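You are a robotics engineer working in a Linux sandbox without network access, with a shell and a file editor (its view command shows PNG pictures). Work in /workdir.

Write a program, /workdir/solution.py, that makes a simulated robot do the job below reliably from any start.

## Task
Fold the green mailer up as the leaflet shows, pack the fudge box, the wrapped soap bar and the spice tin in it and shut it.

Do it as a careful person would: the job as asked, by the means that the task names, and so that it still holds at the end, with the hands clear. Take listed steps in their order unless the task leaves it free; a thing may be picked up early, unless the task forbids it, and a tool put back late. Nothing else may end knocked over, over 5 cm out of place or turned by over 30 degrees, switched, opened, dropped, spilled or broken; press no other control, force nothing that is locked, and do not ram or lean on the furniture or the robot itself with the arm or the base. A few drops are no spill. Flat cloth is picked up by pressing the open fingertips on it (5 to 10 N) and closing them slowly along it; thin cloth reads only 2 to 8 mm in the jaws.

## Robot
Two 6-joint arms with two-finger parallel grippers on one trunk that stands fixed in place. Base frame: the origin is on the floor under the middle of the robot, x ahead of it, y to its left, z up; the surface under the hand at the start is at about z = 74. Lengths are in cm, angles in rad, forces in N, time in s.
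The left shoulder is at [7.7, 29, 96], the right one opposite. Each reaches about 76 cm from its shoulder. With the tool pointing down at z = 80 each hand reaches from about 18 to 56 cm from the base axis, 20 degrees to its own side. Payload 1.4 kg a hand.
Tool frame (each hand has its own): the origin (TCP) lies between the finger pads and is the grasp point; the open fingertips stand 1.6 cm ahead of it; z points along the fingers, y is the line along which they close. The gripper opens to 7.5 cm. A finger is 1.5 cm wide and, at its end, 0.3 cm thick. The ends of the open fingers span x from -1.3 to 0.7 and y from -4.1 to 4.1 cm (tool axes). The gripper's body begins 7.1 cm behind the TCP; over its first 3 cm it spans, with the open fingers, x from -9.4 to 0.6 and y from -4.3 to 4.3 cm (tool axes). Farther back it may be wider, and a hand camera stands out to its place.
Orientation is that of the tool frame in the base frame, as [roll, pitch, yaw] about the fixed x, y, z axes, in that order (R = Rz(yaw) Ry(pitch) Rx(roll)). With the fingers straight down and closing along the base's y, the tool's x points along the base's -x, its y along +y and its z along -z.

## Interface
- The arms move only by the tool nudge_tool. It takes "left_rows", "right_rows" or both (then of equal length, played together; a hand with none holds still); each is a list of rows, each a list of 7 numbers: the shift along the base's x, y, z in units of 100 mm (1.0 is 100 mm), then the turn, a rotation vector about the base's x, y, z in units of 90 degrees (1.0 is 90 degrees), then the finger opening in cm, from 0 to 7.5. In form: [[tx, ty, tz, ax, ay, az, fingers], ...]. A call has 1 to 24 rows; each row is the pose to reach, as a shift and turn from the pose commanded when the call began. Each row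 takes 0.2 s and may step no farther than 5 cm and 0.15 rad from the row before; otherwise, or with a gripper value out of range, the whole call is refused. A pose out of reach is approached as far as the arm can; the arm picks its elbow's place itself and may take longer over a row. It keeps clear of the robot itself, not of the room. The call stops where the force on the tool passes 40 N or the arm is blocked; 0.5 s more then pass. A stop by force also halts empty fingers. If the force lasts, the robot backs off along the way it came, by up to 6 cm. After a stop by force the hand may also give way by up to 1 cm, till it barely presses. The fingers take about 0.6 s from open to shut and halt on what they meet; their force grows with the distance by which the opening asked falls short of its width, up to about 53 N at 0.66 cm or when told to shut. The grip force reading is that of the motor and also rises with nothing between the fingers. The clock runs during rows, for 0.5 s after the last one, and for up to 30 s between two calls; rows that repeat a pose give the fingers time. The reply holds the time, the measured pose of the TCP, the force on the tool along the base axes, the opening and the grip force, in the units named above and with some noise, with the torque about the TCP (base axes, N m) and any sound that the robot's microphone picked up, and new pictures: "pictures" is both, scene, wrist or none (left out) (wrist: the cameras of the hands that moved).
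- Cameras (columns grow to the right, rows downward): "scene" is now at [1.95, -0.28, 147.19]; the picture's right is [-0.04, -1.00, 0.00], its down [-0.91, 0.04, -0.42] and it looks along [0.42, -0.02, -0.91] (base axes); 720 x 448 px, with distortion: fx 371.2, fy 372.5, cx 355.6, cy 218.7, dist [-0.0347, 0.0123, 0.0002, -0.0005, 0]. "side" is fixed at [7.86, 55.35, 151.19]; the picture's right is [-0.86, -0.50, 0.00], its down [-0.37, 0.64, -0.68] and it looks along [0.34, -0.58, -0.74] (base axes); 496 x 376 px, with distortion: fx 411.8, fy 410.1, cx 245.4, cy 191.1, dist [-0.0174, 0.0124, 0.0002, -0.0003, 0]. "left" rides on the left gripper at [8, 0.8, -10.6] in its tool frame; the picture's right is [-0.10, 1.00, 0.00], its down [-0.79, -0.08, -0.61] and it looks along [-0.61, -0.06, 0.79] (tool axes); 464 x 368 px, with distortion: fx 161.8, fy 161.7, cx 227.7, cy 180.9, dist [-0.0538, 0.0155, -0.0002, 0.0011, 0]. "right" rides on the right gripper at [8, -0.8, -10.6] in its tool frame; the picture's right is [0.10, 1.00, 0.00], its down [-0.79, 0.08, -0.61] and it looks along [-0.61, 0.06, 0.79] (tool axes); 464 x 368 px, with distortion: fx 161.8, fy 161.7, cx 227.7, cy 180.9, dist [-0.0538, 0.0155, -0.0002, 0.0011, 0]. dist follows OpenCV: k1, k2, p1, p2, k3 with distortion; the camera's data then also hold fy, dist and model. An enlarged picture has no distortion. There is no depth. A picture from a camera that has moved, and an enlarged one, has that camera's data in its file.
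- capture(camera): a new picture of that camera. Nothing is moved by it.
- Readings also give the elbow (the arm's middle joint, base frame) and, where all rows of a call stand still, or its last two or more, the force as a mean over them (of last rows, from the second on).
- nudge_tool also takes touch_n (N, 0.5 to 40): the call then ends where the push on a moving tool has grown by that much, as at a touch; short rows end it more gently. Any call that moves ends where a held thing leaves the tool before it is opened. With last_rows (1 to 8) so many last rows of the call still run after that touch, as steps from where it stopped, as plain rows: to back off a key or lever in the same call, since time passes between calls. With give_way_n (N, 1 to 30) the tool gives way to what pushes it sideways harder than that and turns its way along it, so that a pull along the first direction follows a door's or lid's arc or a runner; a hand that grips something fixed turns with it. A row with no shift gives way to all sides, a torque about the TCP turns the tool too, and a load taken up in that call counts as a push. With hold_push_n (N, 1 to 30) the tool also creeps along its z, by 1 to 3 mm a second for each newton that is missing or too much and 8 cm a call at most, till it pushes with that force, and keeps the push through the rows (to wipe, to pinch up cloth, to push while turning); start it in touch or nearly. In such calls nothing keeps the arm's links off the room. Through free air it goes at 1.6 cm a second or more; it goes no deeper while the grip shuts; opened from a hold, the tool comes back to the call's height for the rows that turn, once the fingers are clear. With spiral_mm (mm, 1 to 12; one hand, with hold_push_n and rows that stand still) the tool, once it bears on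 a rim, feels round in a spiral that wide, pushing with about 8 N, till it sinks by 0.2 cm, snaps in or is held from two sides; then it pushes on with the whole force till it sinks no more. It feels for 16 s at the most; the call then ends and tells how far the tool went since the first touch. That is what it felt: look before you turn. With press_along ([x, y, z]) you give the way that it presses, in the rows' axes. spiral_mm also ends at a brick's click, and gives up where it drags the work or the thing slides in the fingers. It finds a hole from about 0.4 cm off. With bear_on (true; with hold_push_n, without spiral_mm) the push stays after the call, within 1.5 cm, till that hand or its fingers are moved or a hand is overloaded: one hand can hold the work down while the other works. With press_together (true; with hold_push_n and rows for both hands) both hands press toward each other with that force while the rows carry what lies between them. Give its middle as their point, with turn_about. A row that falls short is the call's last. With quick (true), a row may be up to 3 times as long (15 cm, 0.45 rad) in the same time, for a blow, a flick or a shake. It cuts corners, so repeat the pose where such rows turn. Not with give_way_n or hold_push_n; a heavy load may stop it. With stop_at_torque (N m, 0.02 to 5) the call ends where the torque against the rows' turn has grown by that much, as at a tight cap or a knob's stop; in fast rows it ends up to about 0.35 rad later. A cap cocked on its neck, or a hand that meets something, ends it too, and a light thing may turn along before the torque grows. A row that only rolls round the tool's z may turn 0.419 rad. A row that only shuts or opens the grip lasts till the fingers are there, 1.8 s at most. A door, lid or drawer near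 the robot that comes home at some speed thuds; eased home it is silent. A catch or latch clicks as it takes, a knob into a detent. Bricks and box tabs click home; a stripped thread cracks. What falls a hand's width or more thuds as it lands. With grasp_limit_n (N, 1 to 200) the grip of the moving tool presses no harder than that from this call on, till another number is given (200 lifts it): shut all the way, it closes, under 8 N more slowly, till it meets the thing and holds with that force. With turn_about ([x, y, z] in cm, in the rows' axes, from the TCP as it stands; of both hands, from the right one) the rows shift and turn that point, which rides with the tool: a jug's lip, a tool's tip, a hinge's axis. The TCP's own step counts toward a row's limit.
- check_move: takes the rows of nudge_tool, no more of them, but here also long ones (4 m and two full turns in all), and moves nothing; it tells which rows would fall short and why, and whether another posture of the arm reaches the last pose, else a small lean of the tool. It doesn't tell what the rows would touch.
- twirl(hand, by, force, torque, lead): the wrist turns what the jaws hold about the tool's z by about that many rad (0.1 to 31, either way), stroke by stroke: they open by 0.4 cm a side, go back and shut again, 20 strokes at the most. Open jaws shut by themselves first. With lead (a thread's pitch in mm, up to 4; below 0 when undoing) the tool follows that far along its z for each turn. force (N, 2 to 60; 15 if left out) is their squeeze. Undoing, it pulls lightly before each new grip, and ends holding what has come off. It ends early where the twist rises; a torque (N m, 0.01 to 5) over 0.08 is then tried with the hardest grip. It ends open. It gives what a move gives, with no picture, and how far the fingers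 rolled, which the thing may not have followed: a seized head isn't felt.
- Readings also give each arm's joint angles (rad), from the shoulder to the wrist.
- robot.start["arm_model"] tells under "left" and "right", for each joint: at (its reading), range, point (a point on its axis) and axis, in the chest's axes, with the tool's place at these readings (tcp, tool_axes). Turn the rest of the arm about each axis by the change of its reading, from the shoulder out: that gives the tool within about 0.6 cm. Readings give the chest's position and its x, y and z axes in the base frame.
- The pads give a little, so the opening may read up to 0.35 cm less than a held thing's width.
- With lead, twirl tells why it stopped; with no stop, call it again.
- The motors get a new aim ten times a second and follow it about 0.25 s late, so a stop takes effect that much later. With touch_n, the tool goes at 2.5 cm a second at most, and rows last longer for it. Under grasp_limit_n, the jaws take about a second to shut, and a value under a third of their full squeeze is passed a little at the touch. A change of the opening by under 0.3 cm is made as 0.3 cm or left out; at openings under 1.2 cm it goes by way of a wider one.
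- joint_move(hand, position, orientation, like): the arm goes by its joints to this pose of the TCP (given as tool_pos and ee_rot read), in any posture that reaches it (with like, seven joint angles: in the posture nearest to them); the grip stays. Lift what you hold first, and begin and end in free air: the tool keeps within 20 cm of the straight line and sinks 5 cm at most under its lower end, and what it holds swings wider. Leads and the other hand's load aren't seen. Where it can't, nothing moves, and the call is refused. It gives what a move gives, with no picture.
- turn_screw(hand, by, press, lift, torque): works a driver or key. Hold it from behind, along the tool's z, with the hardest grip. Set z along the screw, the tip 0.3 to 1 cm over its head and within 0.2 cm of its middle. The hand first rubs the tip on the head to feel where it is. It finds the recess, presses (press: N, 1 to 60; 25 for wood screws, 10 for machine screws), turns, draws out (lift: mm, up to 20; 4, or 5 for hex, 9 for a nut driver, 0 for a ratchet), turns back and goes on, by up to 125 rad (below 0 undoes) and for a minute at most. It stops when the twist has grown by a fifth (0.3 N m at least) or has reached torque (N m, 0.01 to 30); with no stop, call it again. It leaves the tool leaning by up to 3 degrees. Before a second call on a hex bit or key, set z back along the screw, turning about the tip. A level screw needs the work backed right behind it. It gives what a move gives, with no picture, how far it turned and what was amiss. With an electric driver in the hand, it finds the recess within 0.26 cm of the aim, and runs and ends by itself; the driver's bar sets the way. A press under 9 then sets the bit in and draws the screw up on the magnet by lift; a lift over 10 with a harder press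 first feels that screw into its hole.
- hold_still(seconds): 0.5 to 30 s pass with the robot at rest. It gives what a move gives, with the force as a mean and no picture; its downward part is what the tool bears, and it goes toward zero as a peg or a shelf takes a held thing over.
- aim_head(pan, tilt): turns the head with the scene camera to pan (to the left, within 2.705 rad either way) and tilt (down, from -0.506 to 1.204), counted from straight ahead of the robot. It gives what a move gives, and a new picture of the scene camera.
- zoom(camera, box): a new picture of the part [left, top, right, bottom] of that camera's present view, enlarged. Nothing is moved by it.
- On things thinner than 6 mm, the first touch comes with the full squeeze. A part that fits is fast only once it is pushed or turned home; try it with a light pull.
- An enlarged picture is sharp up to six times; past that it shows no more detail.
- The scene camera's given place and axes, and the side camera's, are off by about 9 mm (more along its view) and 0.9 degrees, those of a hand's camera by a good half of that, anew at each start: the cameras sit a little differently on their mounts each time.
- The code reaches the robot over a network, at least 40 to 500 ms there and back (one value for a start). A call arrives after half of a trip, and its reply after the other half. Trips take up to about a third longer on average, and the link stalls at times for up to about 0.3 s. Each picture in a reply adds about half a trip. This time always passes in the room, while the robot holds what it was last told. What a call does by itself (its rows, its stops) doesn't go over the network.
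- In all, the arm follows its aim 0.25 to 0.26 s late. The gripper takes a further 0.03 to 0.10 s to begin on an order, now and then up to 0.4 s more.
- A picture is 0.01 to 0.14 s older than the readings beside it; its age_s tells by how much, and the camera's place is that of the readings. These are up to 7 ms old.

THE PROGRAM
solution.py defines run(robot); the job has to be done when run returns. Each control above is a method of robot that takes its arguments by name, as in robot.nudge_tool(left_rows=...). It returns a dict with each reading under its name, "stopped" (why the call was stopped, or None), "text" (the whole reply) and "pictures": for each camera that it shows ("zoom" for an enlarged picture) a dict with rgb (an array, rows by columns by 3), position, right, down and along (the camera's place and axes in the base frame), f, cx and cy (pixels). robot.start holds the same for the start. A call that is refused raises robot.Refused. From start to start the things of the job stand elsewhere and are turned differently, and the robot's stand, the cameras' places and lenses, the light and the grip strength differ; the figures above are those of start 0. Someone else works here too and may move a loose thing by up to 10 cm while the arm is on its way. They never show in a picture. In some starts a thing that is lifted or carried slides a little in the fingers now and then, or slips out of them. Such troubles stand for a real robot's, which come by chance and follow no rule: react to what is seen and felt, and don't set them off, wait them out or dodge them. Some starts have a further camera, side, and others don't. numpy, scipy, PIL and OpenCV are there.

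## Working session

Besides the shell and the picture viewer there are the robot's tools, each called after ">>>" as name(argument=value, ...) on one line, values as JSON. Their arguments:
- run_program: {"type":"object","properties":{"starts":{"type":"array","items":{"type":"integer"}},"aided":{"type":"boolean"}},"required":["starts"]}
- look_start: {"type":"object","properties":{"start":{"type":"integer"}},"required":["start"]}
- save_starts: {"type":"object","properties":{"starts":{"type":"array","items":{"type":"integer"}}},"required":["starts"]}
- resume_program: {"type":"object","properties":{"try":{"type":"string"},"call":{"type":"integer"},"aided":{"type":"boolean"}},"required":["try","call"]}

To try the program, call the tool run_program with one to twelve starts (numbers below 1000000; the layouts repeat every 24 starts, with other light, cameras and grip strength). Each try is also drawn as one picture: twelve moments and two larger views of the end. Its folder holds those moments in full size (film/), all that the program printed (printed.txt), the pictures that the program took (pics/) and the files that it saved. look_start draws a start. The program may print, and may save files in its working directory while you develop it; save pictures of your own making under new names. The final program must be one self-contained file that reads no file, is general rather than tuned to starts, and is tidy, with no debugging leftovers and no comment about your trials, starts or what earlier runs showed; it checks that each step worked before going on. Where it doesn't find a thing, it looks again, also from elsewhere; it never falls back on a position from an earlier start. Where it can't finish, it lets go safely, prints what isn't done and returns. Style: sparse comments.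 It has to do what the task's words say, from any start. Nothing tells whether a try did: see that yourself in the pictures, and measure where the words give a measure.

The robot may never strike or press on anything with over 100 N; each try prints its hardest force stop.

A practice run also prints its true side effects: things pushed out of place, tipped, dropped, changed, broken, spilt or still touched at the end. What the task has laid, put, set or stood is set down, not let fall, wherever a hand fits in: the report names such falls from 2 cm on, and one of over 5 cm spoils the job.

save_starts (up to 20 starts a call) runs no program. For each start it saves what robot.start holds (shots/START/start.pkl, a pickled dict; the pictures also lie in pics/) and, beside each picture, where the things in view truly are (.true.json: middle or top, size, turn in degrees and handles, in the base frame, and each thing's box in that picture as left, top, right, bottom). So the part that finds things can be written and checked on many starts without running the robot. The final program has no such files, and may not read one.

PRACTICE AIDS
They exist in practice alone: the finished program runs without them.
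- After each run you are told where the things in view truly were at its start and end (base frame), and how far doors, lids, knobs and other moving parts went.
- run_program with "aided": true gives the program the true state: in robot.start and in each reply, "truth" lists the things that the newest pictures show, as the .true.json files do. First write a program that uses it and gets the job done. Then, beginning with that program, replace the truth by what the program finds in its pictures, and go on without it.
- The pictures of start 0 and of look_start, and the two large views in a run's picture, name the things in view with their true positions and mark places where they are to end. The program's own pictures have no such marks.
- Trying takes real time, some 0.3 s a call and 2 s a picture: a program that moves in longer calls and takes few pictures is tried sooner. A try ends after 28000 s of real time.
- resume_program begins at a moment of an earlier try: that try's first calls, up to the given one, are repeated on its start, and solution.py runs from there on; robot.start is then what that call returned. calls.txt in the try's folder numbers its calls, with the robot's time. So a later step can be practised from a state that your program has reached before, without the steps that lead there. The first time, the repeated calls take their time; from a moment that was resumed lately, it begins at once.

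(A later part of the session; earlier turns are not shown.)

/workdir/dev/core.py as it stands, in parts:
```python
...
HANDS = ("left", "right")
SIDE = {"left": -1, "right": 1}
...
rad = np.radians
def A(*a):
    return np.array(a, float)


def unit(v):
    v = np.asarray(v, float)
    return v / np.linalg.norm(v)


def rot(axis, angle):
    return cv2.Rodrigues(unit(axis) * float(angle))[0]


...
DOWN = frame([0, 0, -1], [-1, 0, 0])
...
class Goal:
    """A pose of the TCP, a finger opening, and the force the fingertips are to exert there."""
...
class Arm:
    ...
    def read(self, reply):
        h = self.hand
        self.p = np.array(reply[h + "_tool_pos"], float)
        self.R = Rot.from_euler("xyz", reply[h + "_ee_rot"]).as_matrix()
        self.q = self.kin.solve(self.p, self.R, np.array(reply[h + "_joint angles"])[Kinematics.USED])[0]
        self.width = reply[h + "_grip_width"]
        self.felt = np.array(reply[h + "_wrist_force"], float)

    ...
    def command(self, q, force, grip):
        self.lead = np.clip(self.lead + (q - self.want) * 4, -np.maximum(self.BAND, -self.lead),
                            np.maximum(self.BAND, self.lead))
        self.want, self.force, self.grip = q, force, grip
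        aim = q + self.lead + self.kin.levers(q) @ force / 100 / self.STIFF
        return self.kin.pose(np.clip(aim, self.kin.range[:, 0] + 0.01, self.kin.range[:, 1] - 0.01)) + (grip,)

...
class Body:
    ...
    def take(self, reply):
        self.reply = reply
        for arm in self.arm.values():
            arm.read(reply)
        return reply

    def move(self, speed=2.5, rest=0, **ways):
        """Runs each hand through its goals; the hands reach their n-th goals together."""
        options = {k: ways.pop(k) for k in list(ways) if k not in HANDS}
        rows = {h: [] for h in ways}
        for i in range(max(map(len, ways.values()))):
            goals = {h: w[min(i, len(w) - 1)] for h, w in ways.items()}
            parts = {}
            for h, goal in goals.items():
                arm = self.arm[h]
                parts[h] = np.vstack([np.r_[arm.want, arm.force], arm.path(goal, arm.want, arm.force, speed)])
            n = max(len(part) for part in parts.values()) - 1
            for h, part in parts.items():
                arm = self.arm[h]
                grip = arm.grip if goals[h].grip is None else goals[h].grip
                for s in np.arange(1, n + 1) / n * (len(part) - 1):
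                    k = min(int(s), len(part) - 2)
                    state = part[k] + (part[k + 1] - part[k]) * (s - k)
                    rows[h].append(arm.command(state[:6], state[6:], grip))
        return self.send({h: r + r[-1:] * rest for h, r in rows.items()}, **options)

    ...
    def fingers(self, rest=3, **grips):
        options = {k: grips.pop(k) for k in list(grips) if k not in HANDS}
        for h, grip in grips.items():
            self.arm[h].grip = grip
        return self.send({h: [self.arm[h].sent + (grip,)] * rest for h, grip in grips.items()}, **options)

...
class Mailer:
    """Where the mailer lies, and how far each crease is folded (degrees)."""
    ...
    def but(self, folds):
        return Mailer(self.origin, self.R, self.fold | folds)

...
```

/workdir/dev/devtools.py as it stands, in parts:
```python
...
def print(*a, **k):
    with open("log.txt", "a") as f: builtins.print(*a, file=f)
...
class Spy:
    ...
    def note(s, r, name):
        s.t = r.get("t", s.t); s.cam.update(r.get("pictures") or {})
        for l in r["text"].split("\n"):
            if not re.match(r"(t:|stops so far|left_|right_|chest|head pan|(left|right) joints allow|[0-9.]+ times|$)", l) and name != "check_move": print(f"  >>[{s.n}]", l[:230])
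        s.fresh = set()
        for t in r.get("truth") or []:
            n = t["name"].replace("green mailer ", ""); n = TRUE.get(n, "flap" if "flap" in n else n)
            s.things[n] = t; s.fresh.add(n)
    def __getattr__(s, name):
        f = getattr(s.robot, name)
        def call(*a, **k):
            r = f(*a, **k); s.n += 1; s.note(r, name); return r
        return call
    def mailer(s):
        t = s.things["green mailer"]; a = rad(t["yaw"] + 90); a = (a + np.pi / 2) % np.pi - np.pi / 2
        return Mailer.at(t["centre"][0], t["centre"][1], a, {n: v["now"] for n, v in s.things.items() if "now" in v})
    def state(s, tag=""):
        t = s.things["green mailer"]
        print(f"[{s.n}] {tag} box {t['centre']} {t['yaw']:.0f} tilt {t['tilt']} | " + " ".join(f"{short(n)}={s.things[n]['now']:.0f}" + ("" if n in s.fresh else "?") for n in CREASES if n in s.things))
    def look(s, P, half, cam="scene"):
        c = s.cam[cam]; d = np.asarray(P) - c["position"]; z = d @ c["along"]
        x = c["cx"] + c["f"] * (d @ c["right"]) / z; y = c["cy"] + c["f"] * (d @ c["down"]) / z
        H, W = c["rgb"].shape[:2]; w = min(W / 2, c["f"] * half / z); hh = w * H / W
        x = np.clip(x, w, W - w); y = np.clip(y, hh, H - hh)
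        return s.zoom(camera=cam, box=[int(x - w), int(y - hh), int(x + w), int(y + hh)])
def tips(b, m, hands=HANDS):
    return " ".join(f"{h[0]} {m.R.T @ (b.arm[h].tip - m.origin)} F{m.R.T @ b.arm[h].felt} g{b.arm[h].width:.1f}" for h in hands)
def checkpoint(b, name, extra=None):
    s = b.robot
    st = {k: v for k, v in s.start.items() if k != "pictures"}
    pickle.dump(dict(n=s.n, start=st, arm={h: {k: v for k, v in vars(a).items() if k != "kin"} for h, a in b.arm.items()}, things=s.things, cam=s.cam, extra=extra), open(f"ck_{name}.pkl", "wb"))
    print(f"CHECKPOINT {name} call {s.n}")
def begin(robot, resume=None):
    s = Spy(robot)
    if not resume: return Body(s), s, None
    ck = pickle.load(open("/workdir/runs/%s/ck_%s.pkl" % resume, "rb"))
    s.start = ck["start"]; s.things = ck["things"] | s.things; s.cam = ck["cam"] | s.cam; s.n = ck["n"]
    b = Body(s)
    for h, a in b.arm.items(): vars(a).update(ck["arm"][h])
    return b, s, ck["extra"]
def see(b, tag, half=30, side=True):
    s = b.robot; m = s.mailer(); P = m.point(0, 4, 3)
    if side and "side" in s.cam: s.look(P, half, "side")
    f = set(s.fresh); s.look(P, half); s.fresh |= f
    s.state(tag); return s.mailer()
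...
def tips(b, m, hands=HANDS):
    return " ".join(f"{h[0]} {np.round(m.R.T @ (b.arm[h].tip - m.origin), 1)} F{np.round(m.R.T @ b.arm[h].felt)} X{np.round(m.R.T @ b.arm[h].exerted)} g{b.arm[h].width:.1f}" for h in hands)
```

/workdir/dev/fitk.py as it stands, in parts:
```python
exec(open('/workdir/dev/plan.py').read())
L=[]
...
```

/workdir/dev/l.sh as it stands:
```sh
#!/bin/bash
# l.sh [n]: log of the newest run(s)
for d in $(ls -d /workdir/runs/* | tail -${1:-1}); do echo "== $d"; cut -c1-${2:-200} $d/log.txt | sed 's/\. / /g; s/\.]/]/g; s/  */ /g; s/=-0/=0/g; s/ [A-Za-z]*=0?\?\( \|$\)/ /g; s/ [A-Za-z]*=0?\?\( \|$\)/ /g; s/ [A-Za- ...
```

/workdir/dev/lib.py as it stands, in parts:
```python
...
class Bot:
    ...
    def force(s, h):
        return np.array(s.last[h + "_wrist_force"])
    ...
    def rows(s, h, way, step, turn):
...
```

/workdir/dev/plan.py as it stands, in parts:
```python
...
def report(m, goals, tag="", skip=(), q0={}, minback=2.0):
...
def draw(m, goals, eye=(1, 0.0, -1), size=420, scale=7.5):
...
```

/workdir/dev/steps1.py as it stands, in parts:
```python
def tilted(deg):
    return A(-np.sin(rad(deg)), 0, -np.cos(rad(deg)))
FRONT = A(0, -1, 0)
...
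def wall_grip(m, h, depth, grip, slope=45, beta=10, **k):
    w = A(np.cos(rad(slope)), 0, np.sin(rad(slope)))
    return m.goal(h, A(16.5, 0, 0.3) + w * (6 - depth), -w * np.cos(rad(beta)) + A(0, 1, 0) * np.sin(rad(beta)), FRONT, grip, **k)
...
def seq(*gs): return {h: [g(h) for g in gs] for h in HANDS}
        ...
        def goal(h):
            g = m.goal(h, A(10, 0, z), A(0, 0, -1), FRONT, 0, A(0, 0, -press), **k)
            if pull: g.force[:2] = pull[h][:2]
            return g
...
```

View /workdir/pics/m.png

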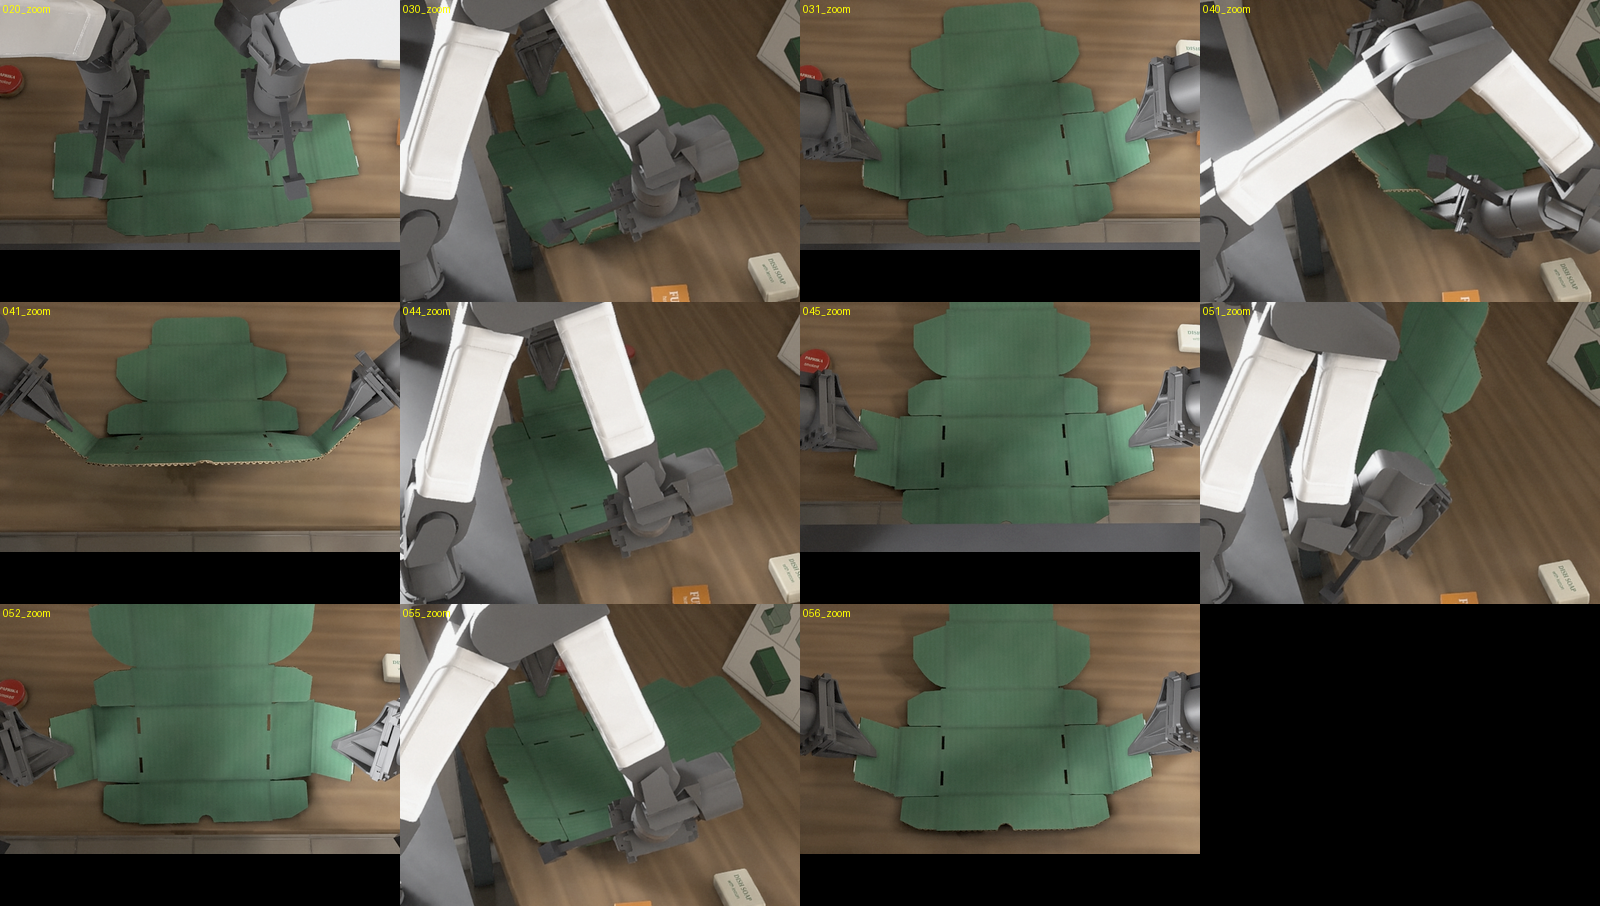

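```bash
cd /workdir; python3 - <<'E'
s=open('/workdir/dev/devtools.py').read()
s=s.replace('''            s.things[n] = t; s.fresh.add(n)
''','''            s.things[n] = t; s.fresh.add(n)
        s.derive()
    def derive(s):
        T = s.things; F = s.fresh
        if "green mailer" not in F: return
        c = A(*T["green mailer"]["centre"]); a = rad(T["green mailer"]["yaw"])
        vs = [A(*T[f"{h} {n}"]["axis"]) * -SIDE[h] for h in HANDS for n in ("outer", "top", "inner") if f"{h} {n}" in F]
        us = [(A(*T[f"{h} outer"]["pivot"]) - c) * SIDE[h] for h in HANDS if f"{h} outer" in F]
        u = unit(sum(us)) if us else A(np.cos(a), np.sin(a), 0)
        v = unit(sum(vs)) if vs else np.cross([0, 0, 1], u); v = unit(v - u * (u @ v)); w = np.cross(u, v)
        s.R = np.stack([u, v, w], 1); s.c = c
        def ang(part, sign):
            d = [A(*T[f"{h} {part}"]["axis"]) * -SIDE[h] for h in HANDS if f"{h} {part}" in F]
            return np.degrees(np.arctan2(sign * sum(d) @ w, sum(d) @ v)) if d else None
        def put(n, val):
            if n not in F and val is not None: T[n] = dict(now=(val + 60) % 360 - 60); F.add(n)
        put("front", ang("front ear", -1)); put("back", ang("back ear", 1))
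        l = ang("wing", 1)
        if l is not None and "back" in F: put("lid", l - T["back"]["now"])
''')
open('/workdir/dev/devtools.py','w').write(s)
E
cat > dev/exp07.py <<'E'
def run(robot):
    b, s, _ = begin(robot, ("018_start7", "braked"))
    m = s.mailer()
    b.fingers(left=3, right=3)
    b.move(speed=1.5, **seq(lambda h: wall_grip(m, h, -3, 3, 45, 10)))
    see(b, "let go"); 
    def sp(u, z, t=20, f=(0, 0, 0)): return lambda h: m.goal(h, A(u, 0, z), tilted(t), FRONT, 0, A(*f))
    def arc(a, r=4.5, off=0.4, f=0): 
        n = A(np.sin(rad(a)), 0, -np.cos(rad(a)))
        return sp(16.3 + r * np.cos(rad(a)) + off * n[0], 0.5 + r * np.sin(rad(a)) + off * n[2], max(20, 100 - a) if a < 80 else 20, -f * n)
    b.move(speed=1.5, **seq(sp(25, 5, 45), sp(23, 2, 50), arc(40, 4.5, 1)))
    at = 40
    for top, wait in ((90, 0), (90, 10), (120, 0), (140, 0), (160, 0), (175, 0), (175, 10)):
        b.move(speed=1, **seq(*[arc(a, f=2) for a in np.linspace(at, top, 5)]))
        if wait: b.take(s.hold_still(seconds=wait))
        s.state(f"pushed {top} {wait}"); print(tips(b, m))
        at = top * 0.42
        b.move(speed=1, **seq(*[arc(a, off=1) for a in np.linspace(top, at, 5)]))
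        s.state("free")
    b.take(s.hold_still(seconds=20)); see(b, "later")
E
cat dev/core.py dev/devtools.py dev/steps1.py dev/exp07.py > solution.py
```

```text
(no output)
```

>>> resume_program(try="018_start7", call=44, aided=true)

```text
start 7: the program ran to its end; ended at 162 s after 24 calls; force stops 0; side effects: none; picture: runs/019_start7/film.png
truly, at the start (base frame, cm): green mailer middle [36.7, -3.3, 74.1], turned -53.0 degrees; fudge box middle [35.0, -34.4, 75.0], turned -104.0 degrees; green mailer inside top [37.0, -3.1, 74.3], turned -53.0 degrees; wrapped soap bar middle [49.4, -33.0, 75.0], turned -94.0 degrees; spice tin middle [44.8, 30.7, 75.0], turned -104.0 degrees; green mailer right front ear middle [37.0, -18.1, 74.1], turned to -0.0 degrees (shut 90.0, open 0.0); green mailer front wall middle [29.7, -8.5, 74.1], turned to 0.0 degrees (shut 90.0, open 0.0); green mailer right outer wall middle [44.4, -13.7, 74.1], turned to -0.0 degrees (shut 90.0, open 0.0); green mailer right wall top middle [46.4, -16.4, 74.1], turned to 0.0 degrees (shut 90.0, open 0.0); green mailer left outer wall middle [28.9, 7.0, 74.1], turned to -0.0 degrees (shut 90.0, open 0.0); green mailer left wall top middle [26.9, 9.7, 74.1], turned to 0.0 degrees (shut 90.0, open 0.0); green mailer right inner wall middle [48.4, -19.1, 74.1], turned to 0.0 degrees (shut 90.0, open 0.0); green mailer left front ear middle [22.6, 1.2, 74.1], turned to -0.0 degrees (shut 90.0, open 0.0); green mailer left inner wall middle [24.9, 12.4, 74.1], turned to 0.0 degrees (shut 90.0, open 0.0); green mailer left back ear middle [36.3, 11.4, 74.1], turned to 0.0 degrees (shut 90.0, open 0.0); green mailer back wall middle [43.6, 1.9, 74.1], turned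 to -0.0 degrees (shut 90.0, open 0.0)
truly, at the end (base frame, cm): green mailer middle [40.5, 7.8, 74.2], turned -89.0 degrees; fudge box middle [35.0, -34.4, 75.0], turned -104.0 degrees; green mailer inside top [40.9, 7.8, 74.3], turned -89.0 degrees; wrapped soap bar middle [49.4, -33.0, 75.0], turned -94.0 degrees; spice tin middle [44.8, 30.7, 75.0], turned -104.0 degrees; green mailer left inner wall middle [40.1, 24.7, 77.7], turned to 11.4 degrees (shut 90.0, open 0.0); green mailer left outer wall middle [40.2, 20.7, 74.2], turned to 0.0 degrees (shut 90.0, open 0.0); green mailer left wall top middle [40.2, 23.8, 74.5], turned to 64.3 degrees (shut 90.0, open 0.0); green mailer left front ear middle [31.7, 19.6, 74.8], turned to 0.0 degrees (shut 90.0, open 0.0); green mailer right inner wall middle [40.8, -10.4, 77.0], turned to 26.0 degrees (shut 90.0, open 0.0); green mailer left back ear middle [48.7, 19.9, 75.0], turned to 0.2 degrees (shut 90.0, open 0.0); green mailer right wall top middle [40.8, -8.5, 74.3], turned to 29.6 degrees (shut 90.0, open 0.0); green mailer front wall middle [31.9, 7.6, 74.8], turned to 13.2 degrees (shut 90.0, open 0.0); green mailer right outer wall middle [40.7, -5.1, 74.1], turned to -0.0 degrees (shut 90.0, open 0.0); green mailer right front ear middle [32.2, -4.4, 74.8], turned to 0.6 degrees (shut 90.0, open 0.0); green mailer back wall middle [49.0, 7.9, 75.0], turned to 16.5 degrees (shut 90.0, open 0.0)
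truly, parts that move: green mailer right front ear turns from 90 (shut) to 0 (open) degrees: -0 at the start, -0 to 0.6 on the way, 0.6 at the end; green mailer front wall turns from 90 (shut) to 0 (open) degrees: 0 at the start, 0 to 13.5 on the way, 13.2 at the end; green mailer right outer wall turns from 90 (shut) to 0 (open) degrees: -0 at the start, -13.6 to 12.9 on the way, -0 at the end; green mailer right wall top turns from 90 (shut) to 0 (open) degrees: 0 at the start, 0 to 60.1 on the way, 29.6 at the end; green mailer left outer wall turns from 90 (shut) to 0 (open) degrees: -0 at the start, -12.4 to 11.2 on the way, 0 at the end; green mailer left wall top turns from 90 (shut) to 0 (open) degrees: 0 at the start, 0 to 126.5 on the way, 64.3 at the end; green mailer right inner wall turns from 90 (shut) to 0 (open) degrees: 0 at the start, 0 to 39.7 on the way, 26 at the end; green mailer left front ear turns from 90 (shut) to 0 (open) degrees: -0 at the start, -0 to 0.1 on the way, 0 at the end
```

```bash
cd /workdir; dev/l.sh
```

```text
== /workdir/runs/019_start7
[48] let go box [37.9, -0.1, 74.2] -89 tilt 0 | front=14 back=19 LT=30 LI=12 RT=24 RI=22 RFE=1 RW=1
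[50] pushed 90 0 box [37.6, -0.4, 75.5] -85 tilt 14 | front=14 back=18 lid=1 LO=5 LT=59 LI=21 RO=7 RT=45 RI=34 RFE=1 RW=1?
l [-16.5 -0.1 5.1] F[-2 -1 -0] X[ 1 0 -0] g0.0 r [16.8 -0.5 4.8] F[ 1 -1 -0] X[-2 1 1] g0.0
[51] free box [37.8, -0.5, 75.9] -86 tilt 18 | front=14 back=18 LO=1 LT=34 LI=12 RO=1 RT=30 RI=26 RFE=1 RW=1?
[53] pushed 90 10 box [37.9, -0.3, 75.6] -85 tilt 15 | front=13 back=17 lid=1 LO=6 LT=57 LI=20 RO=8 RT=45 RI=34 RFE=1 RW=1?
l [-16.6 -0.1 5.1] F[-2 0 -1] X[ 2 0 -0] g0.0 r [16.7 -0.3 4.9] F[ 3 -0 -1] X[-2 0 1] g0.0
[54] free box [38.0, -0.3, 75.9] -86 tilt 18 | front=13 back=18 LO=1 LT=34 LI=12 RO=1 RT=30 RI=26 RFE=1 RW=1?
[55] pushed 120 0 box [38.7, 0.8, 74.6] -86 tilt 4 | front=14 back=18 LO=11 LT=91 LI=25 RO=13 RT=50 RI=36 RFE=1 RW=1?
l [-14.9 -0.1 4.4] F[-3 -2 0] X[ 3 0 -1] g0.0 r [15.1 -0.1 4.2] F[ 4 -2 0] X[-3 -0 -0] g0.0
[56] free box [37.7, 0.0, 75.9] -87 tilt 17 | front=14 back=17 LO=1 LT=45 LI=13 RO=1 RT=30 RI=26 RFE=1 RW=1?
[57] pushed 140 0 box [38.9, 2.1, 74.2] -87 tilt 0 | front=13 back=17 LO=7 LT=120 LI=24 RO=6 RT=53 RI=40 RFE=1 RW=1?
l [-13.5 0.2 3.5] F[-1 -1 1] X[ 2 -0 -1] g0.0 r [13.9 -0.2 3.2] F[ 3 -3 1] X[-3 0 0] g0.0
[58] free box [38.7, 2.0, 74.2] -87 tilt 0 | front=13 back=17 LT=62 LI=13 RT=30 RI=26 RFE=1 RW=1?
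[59] pushed 160 0 box [39.5, 3.8, 74.2] -85 tilt 0 | front=13 back=17 LT=126 LI=15 RT=48 RI=38 RFE=1 RW=1?
l [-12.6 0.1 2.1] F[-1 -2 0] X[ 1 -0 -1] g0.0 r [13.1 -0.1 1.9] F[ 1 -2 -0] X[-2 -0 -1] g0.0
[60] free box [40.2, 6.7, 75.3] -89 tilt 12 | front=13 back=16 LT=64 LI=11 RO=1 RT=31 RI=26 RFE=1 RW=1?
[61] pushed 175 0 box [40.3, 7.4, 74.2] -89 tilt 1 | front=13 back=16 LT=64 LI=11 RO=1 RT=32 RI=27 RFE=1 RW=1?
l [-12.2 0 0.8] F[-1 -1 0] X[ 0 -0 -0] g0.0 r [12.2 0.3 1 ] F[-0 -1 1] X[-1 -0 -1] g0.0
[62] free box [40.3, 7.4, 74.2] -89 tilt 0 | front=13 back=16 LT=64 LI=11 RO=1 RT=31 RI=26 RFE=1 RW=1?
[64] pushed 175 10 box [40.5, 7.8, 74.2] -89 tilt 0 | front=13 back=16 LT=64 LI=11 RT=30 RI=26 RFE=1 RW=1?
l [-12.1 0.2 0.9] F[-1 -0 1] X[ 0 -0 -0] g0.0 r [12.1 0.1 0.8] F[0 0 2] X[-0 -0 0] g0.0
[65] free box [40.5, 7.8, 74.2] -89 tilt 0 | front=13 back=16 LT=64 LI=11 RT=30 RI=26 RFE=1 RW=1?
[68] later box [40.5, 7.8, 74.2] -89 tilt 0 | front=13 back=16 LT=64 LI=11 RT=30 RI=26 RFE=1 RW=1?
```

```bash
cd /workdir
cat >> dev/steps1.py <<'E'
def lean(tilt, az=0):
    """The fingers' direction for a hand that leans out by tilt: az 0 to its own side, 90 toward the robot."""
    t, a = rad(tilt), rad(az)
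    return -A(np.sin(t) * np.cos(a), -np.sin(t) * np.sin(a), np.cos(t))
INWARD, OUTWARD = A(-1, 0, 0), A(1, 0, 0)
def holder_front(m, h, z=0.3, press=0, back=0, **k):
    zdir = lean(45, 70)
    return m.goal(h, A(3, -4, z) - zdir * back, zdir, OUTWARD, 0, A(0, 0, -press), **k)
def back_sweep(m, h, deg, r=13, u=None, **k):
    a = rad(deg); along, normal = A(0, np.cos(a), np.sin(a)), A(0, -np.sin(a), np.cos(a))
    off = np.interp(deg, [20, 70, 110], [2.6, 1.2, 0.6]); tilt = np.interp(deg, [20, 70, 120, 160], [58, 55, 40, 25])
    az = np.interp(deg, [20, 60, 110, 150], [0, -12, -10, 0]); u = u or np.interp(deg, [20, 70, 120], [10.5, 7.5, 5.5])
    return m.goal(h, A(u, 5.65, 0.15) + along * r - normal * off, lean(tilt, az), FRONT, 0, normal * 1.3, **k)
E
cat > dev/t1.py <<'E'
exec(open('/workdir/dev/plan.py').read()); exec(open('/workdir/dev/steps1.py').read())
m=Mailer.at(38,0,0,{'front':14,'left top':30,'left inner':12,'right top':24,'right inner':22}); ims=[]
for d in (19,40,70,100,120,135):
    k=m.but({'back':d}); g={'left':holder_front(k,'left'),'right':back_sweep(k,'right',d)}
    report(k,g,f'{d}')
    if d in (19,100,135): ims+=[draw(k,g,(0,1,-0.01)),draw(k,g,(1,0,-0.3))]
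for d in (150,168):
    k=m.but({'back':d}); g={'left':holder_front(k,'left',back=12),'right':back_sweep(k,'right',d,11)}
    report(k,g,f'{d}')
cv2.imwrite('/workdir/pics/m.png',np.vstack([np.hstack(ims[::2]),np.hstack(ims[1::2])]))
E
python3 dev/t1.py
```

```text
19 | l ik0.0 j2:0.66 tab2.9 x14..34 front:1.0,base:1.2 | r ik0.9 j2:-0.33 tab2.3 x46..66 right wing:-0.1,lid:3.4 | hands 21.1
40 | l ik0.0 j2:0.66 tab2.9 x14..34 front:1.0,base:1.2 | r ik1.4 j2:0.07 tab7.1 x45..65 right wing:-0.1,lid:2.2 | hands 22.2
70 | l ik0.0 j2:0.66 tab2.9 x14..34 front:1.0,base:1.2 | r ik0.0 j3:0.25 tab12.0 x41..61 right wing:0.0,lid:0.4 | hands 18.6
100 | l ik0.0 j2:0.66 tab2.9 x14..34 front:1.0,base:1.2 | r ik0.0 j3:0.63 tab14.7 x42..53 lid:0.6,right wing:0.6 | hands 11.6
120 | l ik0.0 j2:0.66 tab2.9 x14..34 front:1.0,base:1.2 | r ik0.0 j3:0.85 tab14.6 x38..48 lid:0.9,right wing:1.2 | hands 6.9
135 | l ik0.0 j2:0.66 tab2.9 x14..34 front:1.0,flap:1.1 | r ik0.0 j4:0.97 tab13.8 x24..45 lid:1.3,right wing:1.7 | hands 4.4
150 | l ik0.0 j2:0.48 tab11.4 x9..26 flap:-0.1,lid:4.3 | r ik0.0 j2:1.08 tab11.0 x24..44 lid:1.8,right wing:2.2 | hands 9.9
168 | l ik0.0 j2:0.48 tab11.4 x9..26 flap:5.4,lid:6.8 | r ik0.0 j2:1.03 tab8.2 x22..43 lid:2.3,right wing:2.7 | hands 9.4
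```

View /workdir/pics/m.png

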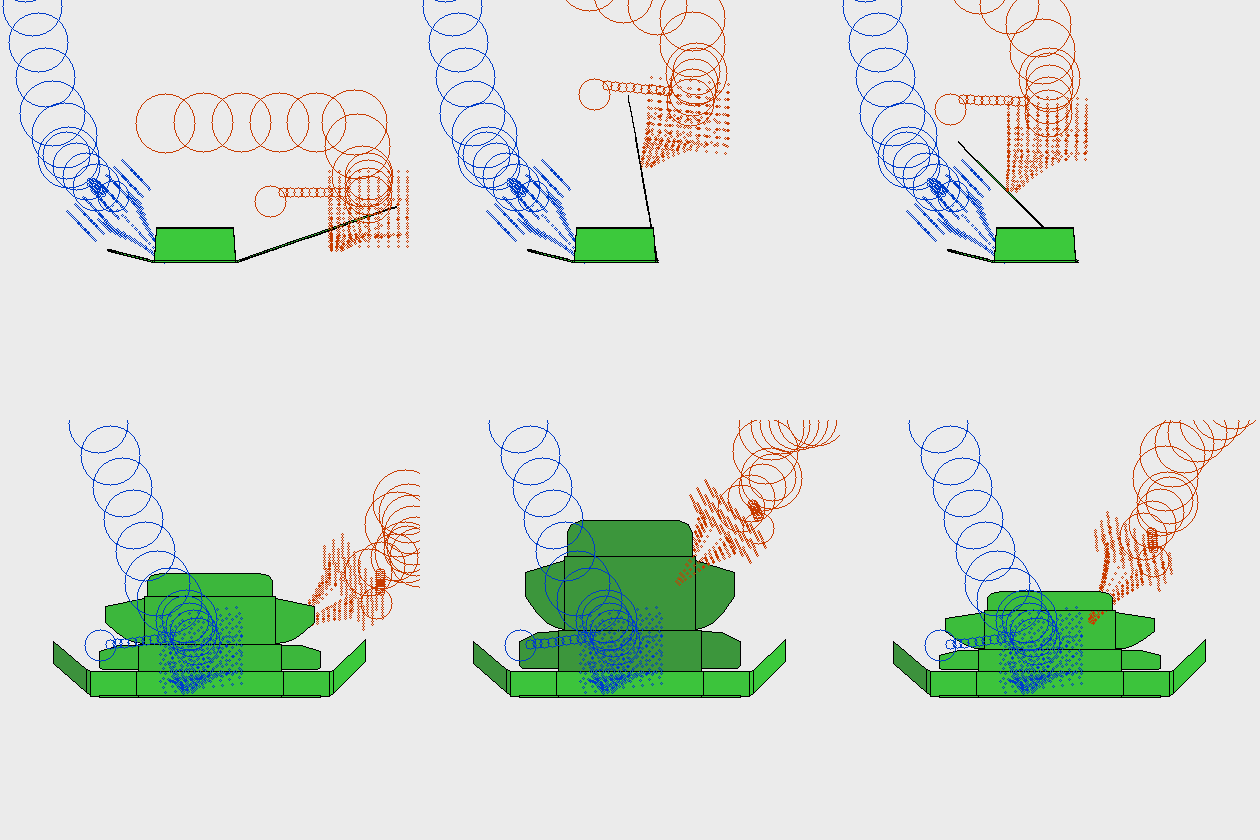

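```bash
cd /workdir; python3 - <<'E'
s=open('dev/core.py').read()
s=s.replace('''                grip = arm.grip if goals[h].grip is None else goals[h].grip
                for s in np.arange(1, n + 1) / n * (len(part) - 1):
                    k = min(int(s), len(part) - 2)
                    state = part[k] + (part[k + 1] - part[k]) * (s - k)
                    rows[h].append(arm.command(state[:6], state[6:], grip))
''','''                grips = np.linspace(arm.grip, arm.grip if goals[h].grip is None else goals[h].grip, n + 1)[1:]
                for s, grip in zip(np.arange(1, n + 1) / n * (len(part) - 1), grips):
                    k = min(int(s), len(part) - 2)
                    state = part[k] + (part[k + 1] - part[k]) * (s - k)
                    rows[h].append(arm.command(state[:6], state[6:], grip))
''')
open('dev/core.py','w').write(s)
E
cat > dev/steps1.py <<'E'

FRONT, INWARD, OUTWARD = A(0, -1, 0), A(-1, 0, 0), A(1, 0, 0)
def lean(tilt, az=0):
    """The fingers' direction for a hand that leans out by tilt: az 0 to its own side, 90 toward the robot."""
    t, a = rad(tilt), rad(az)
    return -A(np.sin(t) * np.cos(a), -np.sin(t) * np.sin(a), np.cos(t))
def slant(out, front):
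    return -A(np.tan(rad(out)), -np.tan(rad(front)), 1)
def pad(m, h, u, z, tilt, push=0, press=0, grip=7.5, **k):
    return m.goal(h, A(u, 0, z), lean(tilt), FRONT, grip, A(-push, 0, -press), at=A(0, -grip / 2, 1.6), **k)
def wall_grip(m, h, depth, grip, slope=45, beta=10, **k):
    w = A(np.cos(rad(slope)), 0, np.sin(rad(slope)))
    return m.goal(h, A(16.5, 0, 0.3) + w * (6 - depth), -w * np.cos(rad(beta)) + A(0, 1, 0) * np.sin(rad(beta)), FRONT, grip, **k)
def pitched(m, deg, lift):
    pivot = A(0, 5.65 if deg > 0 else -5.65, 0); R = rot([1, 0, 0], -rad(deg))
    return Mailer(m.origin + m.R @ (pivot - R @ pivot + A(0, 0, lift)), m.R @ R, m.fold)
def park(b):
    b.move(speed=4, **{h: [Goal(A(27, -SIDE[h] * 40, 98), DOWN, 0, by_joints=True)] for h in HANDS})
def seq(*gs): return {h: [g(h) for g in gs] for h in HANDS}
def drag(b, m, to):
    def at(m, z, press=0, pull=None, **k):
        def goal(h):
            g = m.goal(h, A(10, 0, z), A(0, 0, -1), FRONT, 0, A(0, 0, -press), **k)
            if pull: g.force[:2] = pull[h][:2]
            return g
        return goal
    b.move(speed=4, **seq(at(m, 6, by_joints=True)))
    b.move(speed=1.5, rest=1, **seq(at(m, 0.3), at(m, 0.3, 5)))
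    n = 5
    for s in list(np.arange(1, n + 1) / n) + [1.1]:
        k = Mailer.at(*(m.origin + (to.origin - m.origin) * s)[:2], m.turn + (to.turn - m.turn) * s)
        b.move(speed=1.5, **seq(at(k, 0.3, 5, {h: b.arm[h].exerted for h in HANDS})))
    b.move(speed=1.5, **seq(at(k, 0.3), at(k, 5)))
def squeeze(b, m):
    b.move(speed=3, **seq(lambda h: pad(m, h, 23.7, 5, 10, by_joints=True)))
    b.move(speed=1, **seq(lambda h: pad(m, h, 23.7, 0, 10, 0, 0.5)))
    b.move(speed=1, **seq(lambda h: pad(m, h, 22.5, 0, 10, 2, 1), lambda h: pad(m, h, 22.5, 0, 10, 6, 1), lambda h: pad(m, h, 22.5, 0, 15, 11, 1)))
    print("squeeze", tips(b, m))
    def arc(u, z, t, f, g=7.5): return lambda h: pad(m, h, u, z, t, f, -0.7, g)
    b.move(speed=0.7, **seq(arc(22.5, 0, 15, 11), arc(22.45, 0.7, 16, 10), arc(22, 1.9, 18, 8), arc(20.8, 2.8, 22, 5), arc(19, 3, 27, 2.5), arc(18.1, 2.9, 30, 2)))
    print("raised", tips(b, m)); b.robot.state()
    b.move(speed=0.7, **seq(arc(18.3, 2.5, 35, 1.5, 2.5), lambda h: wall_grip(m, h, 3, 2, 50, 10)))
    print("around", tips(b, m)); b.robot.state()
    b.fingers(left=0, right=0, rest=3)
def brake(b):
    def hold(k, press=0, slope=45):
        def g(h):
            g = wall_grip(k, h, 3, 0, slope, 10); g.force = A(0, 0, -press); return g
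        return g
    m = Mailer.at(29, 0, 0)
    b.move(speed=1.5, **seq(hold(pitched(m, 0, 1)), hold(pitched(m, 15, 0), 1), hold(pitched(m, 35, 0), 2), hold(pitched(m, 55, 0), 3)))
    print(tips(b, pitched(m, 55, 0))); see(b, "tail", side=False)
    n = Mailer.at(35, 0, 0)
    b.move(speed=1.5, **seq(hold(pitched(m, 30, 0)), hold(pitched(m, 0, 1)), hold(pitched(n, 0, 1)), hold(pitched(n, -15, 0), 1), hold(pitched(n, -30, 0), 2), hold(pitched(n, -45, 0), 3)))
    print(tips(b, pitched(n, -45, 0))); see(b, "nose", side=False)
    b.move(speed=1.5, **seq(hold(pitched(n, -20, 0)), hold(pitched(n, 0, 0))))
    b.fingers(left=2.5, right=2.5, rest=2)
    b.move(speed=2, **seq(lambda h: wall_grip(n, h, 0, 3.5, 42, 10), lambda h: wall_grip(n, h, -4, 3.5, 45, 10)))
def holder(m, h, u, v, z=0.3, press=0, tilt=(8, 0), x=FRONT, **k):
    return m.goal(h, A(u, v, z), slant(*tilt), x, 0, A(0, 0, -press), **k)
def front_sweep(m, h, deg, gap=0, force=2.8, **k):
    a = rad(deg); along, normal = A(0, -np.cos(a), np.sin(a)), A(0, np.sin(a), np.cos(a))
    edge = A(6, -5.65, 0.15) + along * 6.2
    tip = edge + A(0, 0.2, -1.3) if deg < 75 else A(6, -5.65, 0.15) + along * np.interp(deg, [80, 150], [4.9, 4.4]) - normal * 0.2
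    push = unit(A(0, 1, 0.4)) if deg < 75 else normal
    return m.goal(h, tip - A(0, gap, 0), slant(np.interp(deg, [20, 110], [12, 27]), np.interp(deg, [60, 150], [14, 8])), OUTWARD, 3.5, push * force, at=A(0, 1.75, 1.6), **k)
def back_sweep(m, h, deg, r=13, u=None, gap=0, force=1.3, **k):
    a = rad(deg); along, normal = A(0, np.cos(a), np.sin(a)), A(0, -np.sin(a), np.cos(a))
    off = np.interp(deg, [20, 70, 110], [2.6, 1.2, 0.6]) + gap; tilt = np.interp(deg, [20, 70, 120, 160], [58, 55, 40, 25])
    az = np.interp(deg, [20, 60, 110, 150], [5, -10, -10, 0]); u = u or np.interp(deg, [20, 70, 120], [10.5, 7, 3])
    return m.goal(h, A(u, 5.65, 0.15) + along * r - normal * off, lean(tilt, az), FRONT, 0, normal * force, **k)
E
cat > dev/t1.py <<'E'
exec(open('/workdir/dev/plan.py').read()); exec(open('/workdir/dev/steps1.py').read())
m=Mailer.at(35,0,0,{'front':18,'back':22,'left top':30,'left inner':12,'right top':24,'right inner':22}); ims=[]
print(m.R.T@(front_sweep(m,'right',18).p-m.origin))
for d in (18,50,85,120,165):
    k=m.but({'front':d}); g={'left':holder(k,'left',5,3.5),'right':front_sweep(k,'right',d)}
    report(k,g,f'F{d}')
m=m.but({'front':86})
for d in (22,40,70,100):
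    k=m.but({'back':d}); g={'left':holder(k,'left',3,-2.5,tilt=(5,3),x=OUTWARD),'right':back_sweep(k,'right',d)}
    report(k,g,f'B{d}')
for d in (51,90,120,152):
    k=m.but({'back':d}); g={'left':holder(k,'left',15.6,-1,tilt=(32,0)),'right':back_sweep(k,'right',d,np.interp(d,[110,150],[13,9]))}
    report(k,g,f'B2 {d}')
E
python3 dev/t1.py
```

```text
[  6.32 -10.03   2.71]
F18 | l ik0.0 j3:0.86 tab6.6 x28..48 back:2.0,base:2.4 | r ik0.0 j2:0.68 tab6.5 x16..28 front:0.9,right front ear:2.5 | hands 4.2
F50 | l ik0.0 j3:0.86 tab6.6 x28..48 back:2.0,base:2.4 | r ik0.0 j2:0.67 tab9.1 x19..30 front:0.7,right front ear:2.3 | hands 5.0
F85 | l ik0.0 j3:0.86 tab6.6 x28..48 back:2.0,base:2.4 | r ik0.0 j2:0.71 tab10.4 x22..34 front:0.7,right front ear:2.1 | hands 6.4
F120 | l ik0.0 j3:0.86 tab6.6 x28..48 back:2.0,base:2.4 | r ik0.0 j2:0.77 tab9.5 x26..37 front:1.3,right front ear:2.2 | hands 5.2
F165 | l ik0.0 j3:0.86 tab6.6 x28..48 back:2.0,base:2.4 | r ik0.0 j2:0.85 tab6.8 x27..39 front:2.0,right front ear:2.7 | hands 3.2
B22 | l ik0.0 j3:0.99 tab6.8 x27..37 front:1.0,base:2.4 | r ik0.0 j4:0.54 tab3.0 x42..63 right wing:-0.1,lid:3.2 | hands 15.1
B40 | l ik0.0 j3:0.99 tab6.8 x27..37 front:1.0,base:2.4 | r ik0.0 j2:0.48 tab7.3 x42..62 right wing:-0.1,lid:1.9 | hands 14.6
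B70 | l ik0.0 j3:0.99 tab6.8 x27..37 front:1.0,base:2.4 | r ik0.0 j3:0.52 tab12.1 x37..58 right wing:-0.1,lid:0.1 | hands 8.8
B100 | l ik0.0 j3:0.99 tab6.8 x27..37 flap:0.8,front:1.0 | r ik0.0 j4:0.74 tab14.7 x39..50 lid:0.5,right wing:1.0 | hands 1.8
B2 51 | l ik0.0 j2:0.92 tab4.8 x23..44 left inner:0.2,left top:1.7 | r ik0.0 j2:0.46 tab9.4 x41..61 right wing:-0.1,lid:1.2 | hands 24.9
B2 90 | l ik0.0 j2:0.92 tab4.8 x23..44 left inner:0.2,left top:1.7 | r ik0.0 j4:0.69 tab14.3 x42..53 lid:0.5,right wing:0.6 | hands 21.3
B2 120 | l ik0.0 j2:0.92 tab4.8 x23..44 left inner:0.2,left top:1.7 | r ik0.0 j4:0.87 tab13.7 x25..46 lid:0.9,right wing:2.2 | hands 18.7
B2 152 | l ik0.0 j2:0.92 tab4.8 x23..44 left inner:0.2,left back ear:1.6 | r ik0.0 j2:1.06 tab9.8 x22..43 lid:1.8,front:3.3 | hands 18.7
```

```bash
cd /workdir; cat >> dev/steps1.py <<'E'
def hold_down(b, m, h, u, v, press=22, **k):
    b.move(speed=3, **{h: [holder(m, h, u, v, 12, **k), holder(m, h, u, v, 2, **k)]})
    b.move(speed=1, **{h: [holder(m, h, u, v, 0.3, 0, **k), holder(m, h, u, v, 0.3, press, **k)]})
def let_up(b, m, h, u, v, z=12, **k):
    b.move(speed=2, **{h: [holder(m, h, u, v, 0.3, 0, **k), holder(m, h, u, v, z, **k)]})
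def raised(g, dz, **k): return Goal(g.p + A(0, 0, dz), g.R, g.grip, **k)
def fold_front(b, m):
    s = b.robot; d0 = m.fold["front"]
    hold_down(b, m, "left", 5, 3.5)
    m = see(b, "held", side=False)
    g = front_sweep(m, "right", d0, 1.3, 0)
    b.move(speed=3, right=[raised(g, 9, by_joints=True), g])
    for ds in ((d0, 35, 50), (70, 85, 100), (120, 140), (155, 168)):
        b.move(speed=1, right=[front_sweep(m, "right", d) for d in ds])
        print(ds, tips(b, m)); s.state()
    see(b, "front flat")
    b.move(speed=2, right=[front_sweep(m, "right", d, 0, 0) for d in (150, 120, 90, 76)] + [raised(front_sweep(m, "right", 76, 0.5, 0), 8)])
    let_up(b, m, "left", 5, 3.5)
def fold_back(b, m):
    s = b.robot; d0 = m.fold["back"]
    k = dict(tilt=(5, 3), x=OUTWARD)
    hold_down(b, m, "left", 5.5, -2.5, 18, **k)
    m = see(b, "held", side=False); d0 = m.fold["back"]
    g = back_sweep(m, "right", d0, u=16.5, force=0, gap=0.3)
    b.move(speed=3, right=[raised(g, 12, by_joints=True), g])
    for ds in ((d0,), (35, 50), (65, 80), (92, 102)):
        b.move(speed=1.2, right=[back_sweep(m, "right", d, u=max(7, np.interp(d, [20, 70], [10.5, 7]))) for d in ds])
        print(ds, tips(b, m)); s.state()
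    b.move(speed=2, right=[back_sweep(m, "right", d, u=7, force=0) for d in (85, 65, 48)])
    let_up(b, m, "left", 5.5, -2.5, **k)
    m = see(b, "stage 1")
    hold_down(b, m, "left", 15.6, -1, 20, tilt=(32, 0))
    for ds in ((60, 75, 90), (105, 120), (135, 148), (156,)):
        b.move(speed=1.2, right=[back_sweep(m, "right", d, np.interp(d, [110, 150], [13, 9])) for d in ds])
        print(ds, tips(b, m)); s.state()
    see(b, "back flat")
    b.move(speed=2, right=[back_sweep(m, "right", d, np.interp(d, [110, 150], [13, 9]), force=0) for d in (135, 115, 95, 72)] + [back_sweep(m, "right", 70, u=20, force=0)])
    let_up(b, m, "left", 15.6, -1, tilt=(32, 0))
E
cat > dev/exp07.py <<'E'
def run(robot):
    b, s, _ = begin(robot, ("015_start7", "dragged"))
    m = s.mailer()
    squeeze(b, m); checkpoint(b, "gripped")
    brake(b); m = see(b, "braked"); checkpoint(b, "braked")
    fold_front(b, m); m = see(b, "front"); checkpoint(b, "front")
    fold_back(b, m); m = see(b, "back"); checkpoint(b, "back")
E
cat dev/core.py dev/devtools.py dev/steps1.py dev/exp07.py > solution.py
```

```text
(no output)
```

>>> resume_program(try="015_start7", call=15, aided=true)

```text
start 7: the program ran to its end; ended at 118 s after 54 calls; force stops 0; side effects: none; picture: runs/020_start7/film.png
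truly, at the start (base frame, cm): green mailer middle [36.7, -3.3, 74.1], turned -53.0 degrees; fudge box middle [35.0, -34.4, 75.0], turned -104.0 degrees; green mailer inside top [37.0, -3.1, 74.3], turned -53.0 degrees; wrapped soap bar middle [49.4, -33.0, 75.0], turned -94.0 degrees; spice tin middle [44.8, 30.7, 75.0], turned -104.0 degrees; green mailer right front ear middle [37.0, -18.1, 74.1], turned to -0.0 degrees (shut 90.0, open 0.0); green mailer front wall middle [29.7, -8.5, 74.1], turned to 0.0 degrees (shut 90.0, open 0.0); green mailer right outer wall middle [44.4, -13.7, 74.1], turned to -0.0 degrees (shut 90.0, open 0.0); green mailer right wall top middle [46.4, -16.4, 74.1], turned to 0.0 degrees (shut 90.0, open 0.0); green mailer left outer wall middle [28.9, 7.0, 74.1], turned to -0.0 degrees (shut 90.0, open 0.0); green mailer left wall top middle [26.9, 9.7, 74.1], turned to 0.0 degrees (shut 90.0, open 0.0); green mailer right inner wall middle [48.4, -19.1, 74.1], turned to 0.0 degrees (shut 90.0, open 0.0); green mailer left front ear middle [22.6, 1.2, 74.1], turned to -0.0 degrees (shut 90.0, open 0.0); green mailer left inner wall middle [24.9, 12.4, 74.1], turned to 0.0 degrees (shut 90.0, open 0.0); green mailer left back ear middle [36.3, 11.4, 74.1], turned to 0.0 degrees (shut 90.0, open 0.0); green mailer back wall middle [43.6, 1.9, 74.1], turned to -0.0 degrees (shut 90.0, open 0.0)
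truly, at the end (base frame, cm): green mailer middle [32.1, -0.1, 74.2], turned -85.0 degrees; fudge box middle [35.0, -34.4, 75.0], turned -104.0 degrees; green mailer inside top [32.5, -0.1, 74.3], turned -85.0 degrees; wrapped soap bar middle [49.4, -33.0, 75.0], turned -94.0 degrees; spice tin middle [44.8, 30.7, 75.0], turned -104.0 degrees; green mailer left wall top middle [30.8, 16.1, 74.2], turned to -0.3 degrees (shut 90.0, open 0.0); green mailer left inner wall middle [30.5, 19.4, 74.2], turned to 0.4 degrees (shut 90.0, open 0.0); green mailer left outer wall middle [31.0, 12.8, 74.2], turned to 0.0 degrees (shut 90.0, open 0.0); green mailer right back ear middle [41.7, -11.3, 74.2], turned to 0.1 degrees (shut 90.0, open 0.0); green mailer left front ear middle [22.6, 11.1, 74.2], turned to 0.3 degrees (shut 90.0, open 0.0); green mailer right lid wing middle [50.3, -9.5, 74.2], turned to 0.1 degrees (shut 90.0, open 0.0); green mailer right inner wall middle [33.8, -19.6, 74.2], turned to 0.4 degrees (shut 90.0, open 0.0); green mailer left back ear middle [39.7, 12.6, 74.2], turned to 0.3 degrees (shut 90.0, open 0.0); green mailer right wall top middle [33.5, -16.3, 74.2], turned to 0.2 degrees (shut 90.0, open 0.0); green mailer right outer wall middle [33.2, -12.9, 74.2], turned to 0.0 degrees (shut 90.0, open 0.0); green mailer front wall middle [23.5, -0.8, 74.2], turned to 0.1 degrees (shut 90.0, open 0.0)
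truly, parts that move: green mailer right front ear turns from 90 (shut) to 0 (open) degrees: -0 at the start, -0 to 0.1 on the way, 0.1 at the end; green mailer front wall turns from 90 (shut) to 0 (open) degrees: 0 at the start, 0 to 0.1 on the way, 0.1 at the end; green mailer right outer wall turns from 90 (shut) to 0 (open) degrees: -0 at the start, -0 to -0 on the way, 0 at the end; green mailer right wall top turns from 90 (shut) to 0 (open) degrees: 0 at the start, 0 to 0.2 on the way, 0.2 at the end; green mailer left outer wall turns from 90 (shut) to 0 (open) degrees: -0 at the start, -0 to 0.3 on the way, 0 at the end; green mailer left wall top turns from 90 (shut) to 0 (open) degrees: 0 at the start, -0.3 to 0.1 on the way, -0.3 at the end; green mailer right inner wall turns from 90 (shut) to 0 (open) degrees: 0 at the start, 0 to 0.4 on the way, 0.4 at the end; green mailer left front ear turns from 90 (shut) to 0 (open) degrees: -0 at the start, -0 to 0.3 on the way, 0.3 at the end
```

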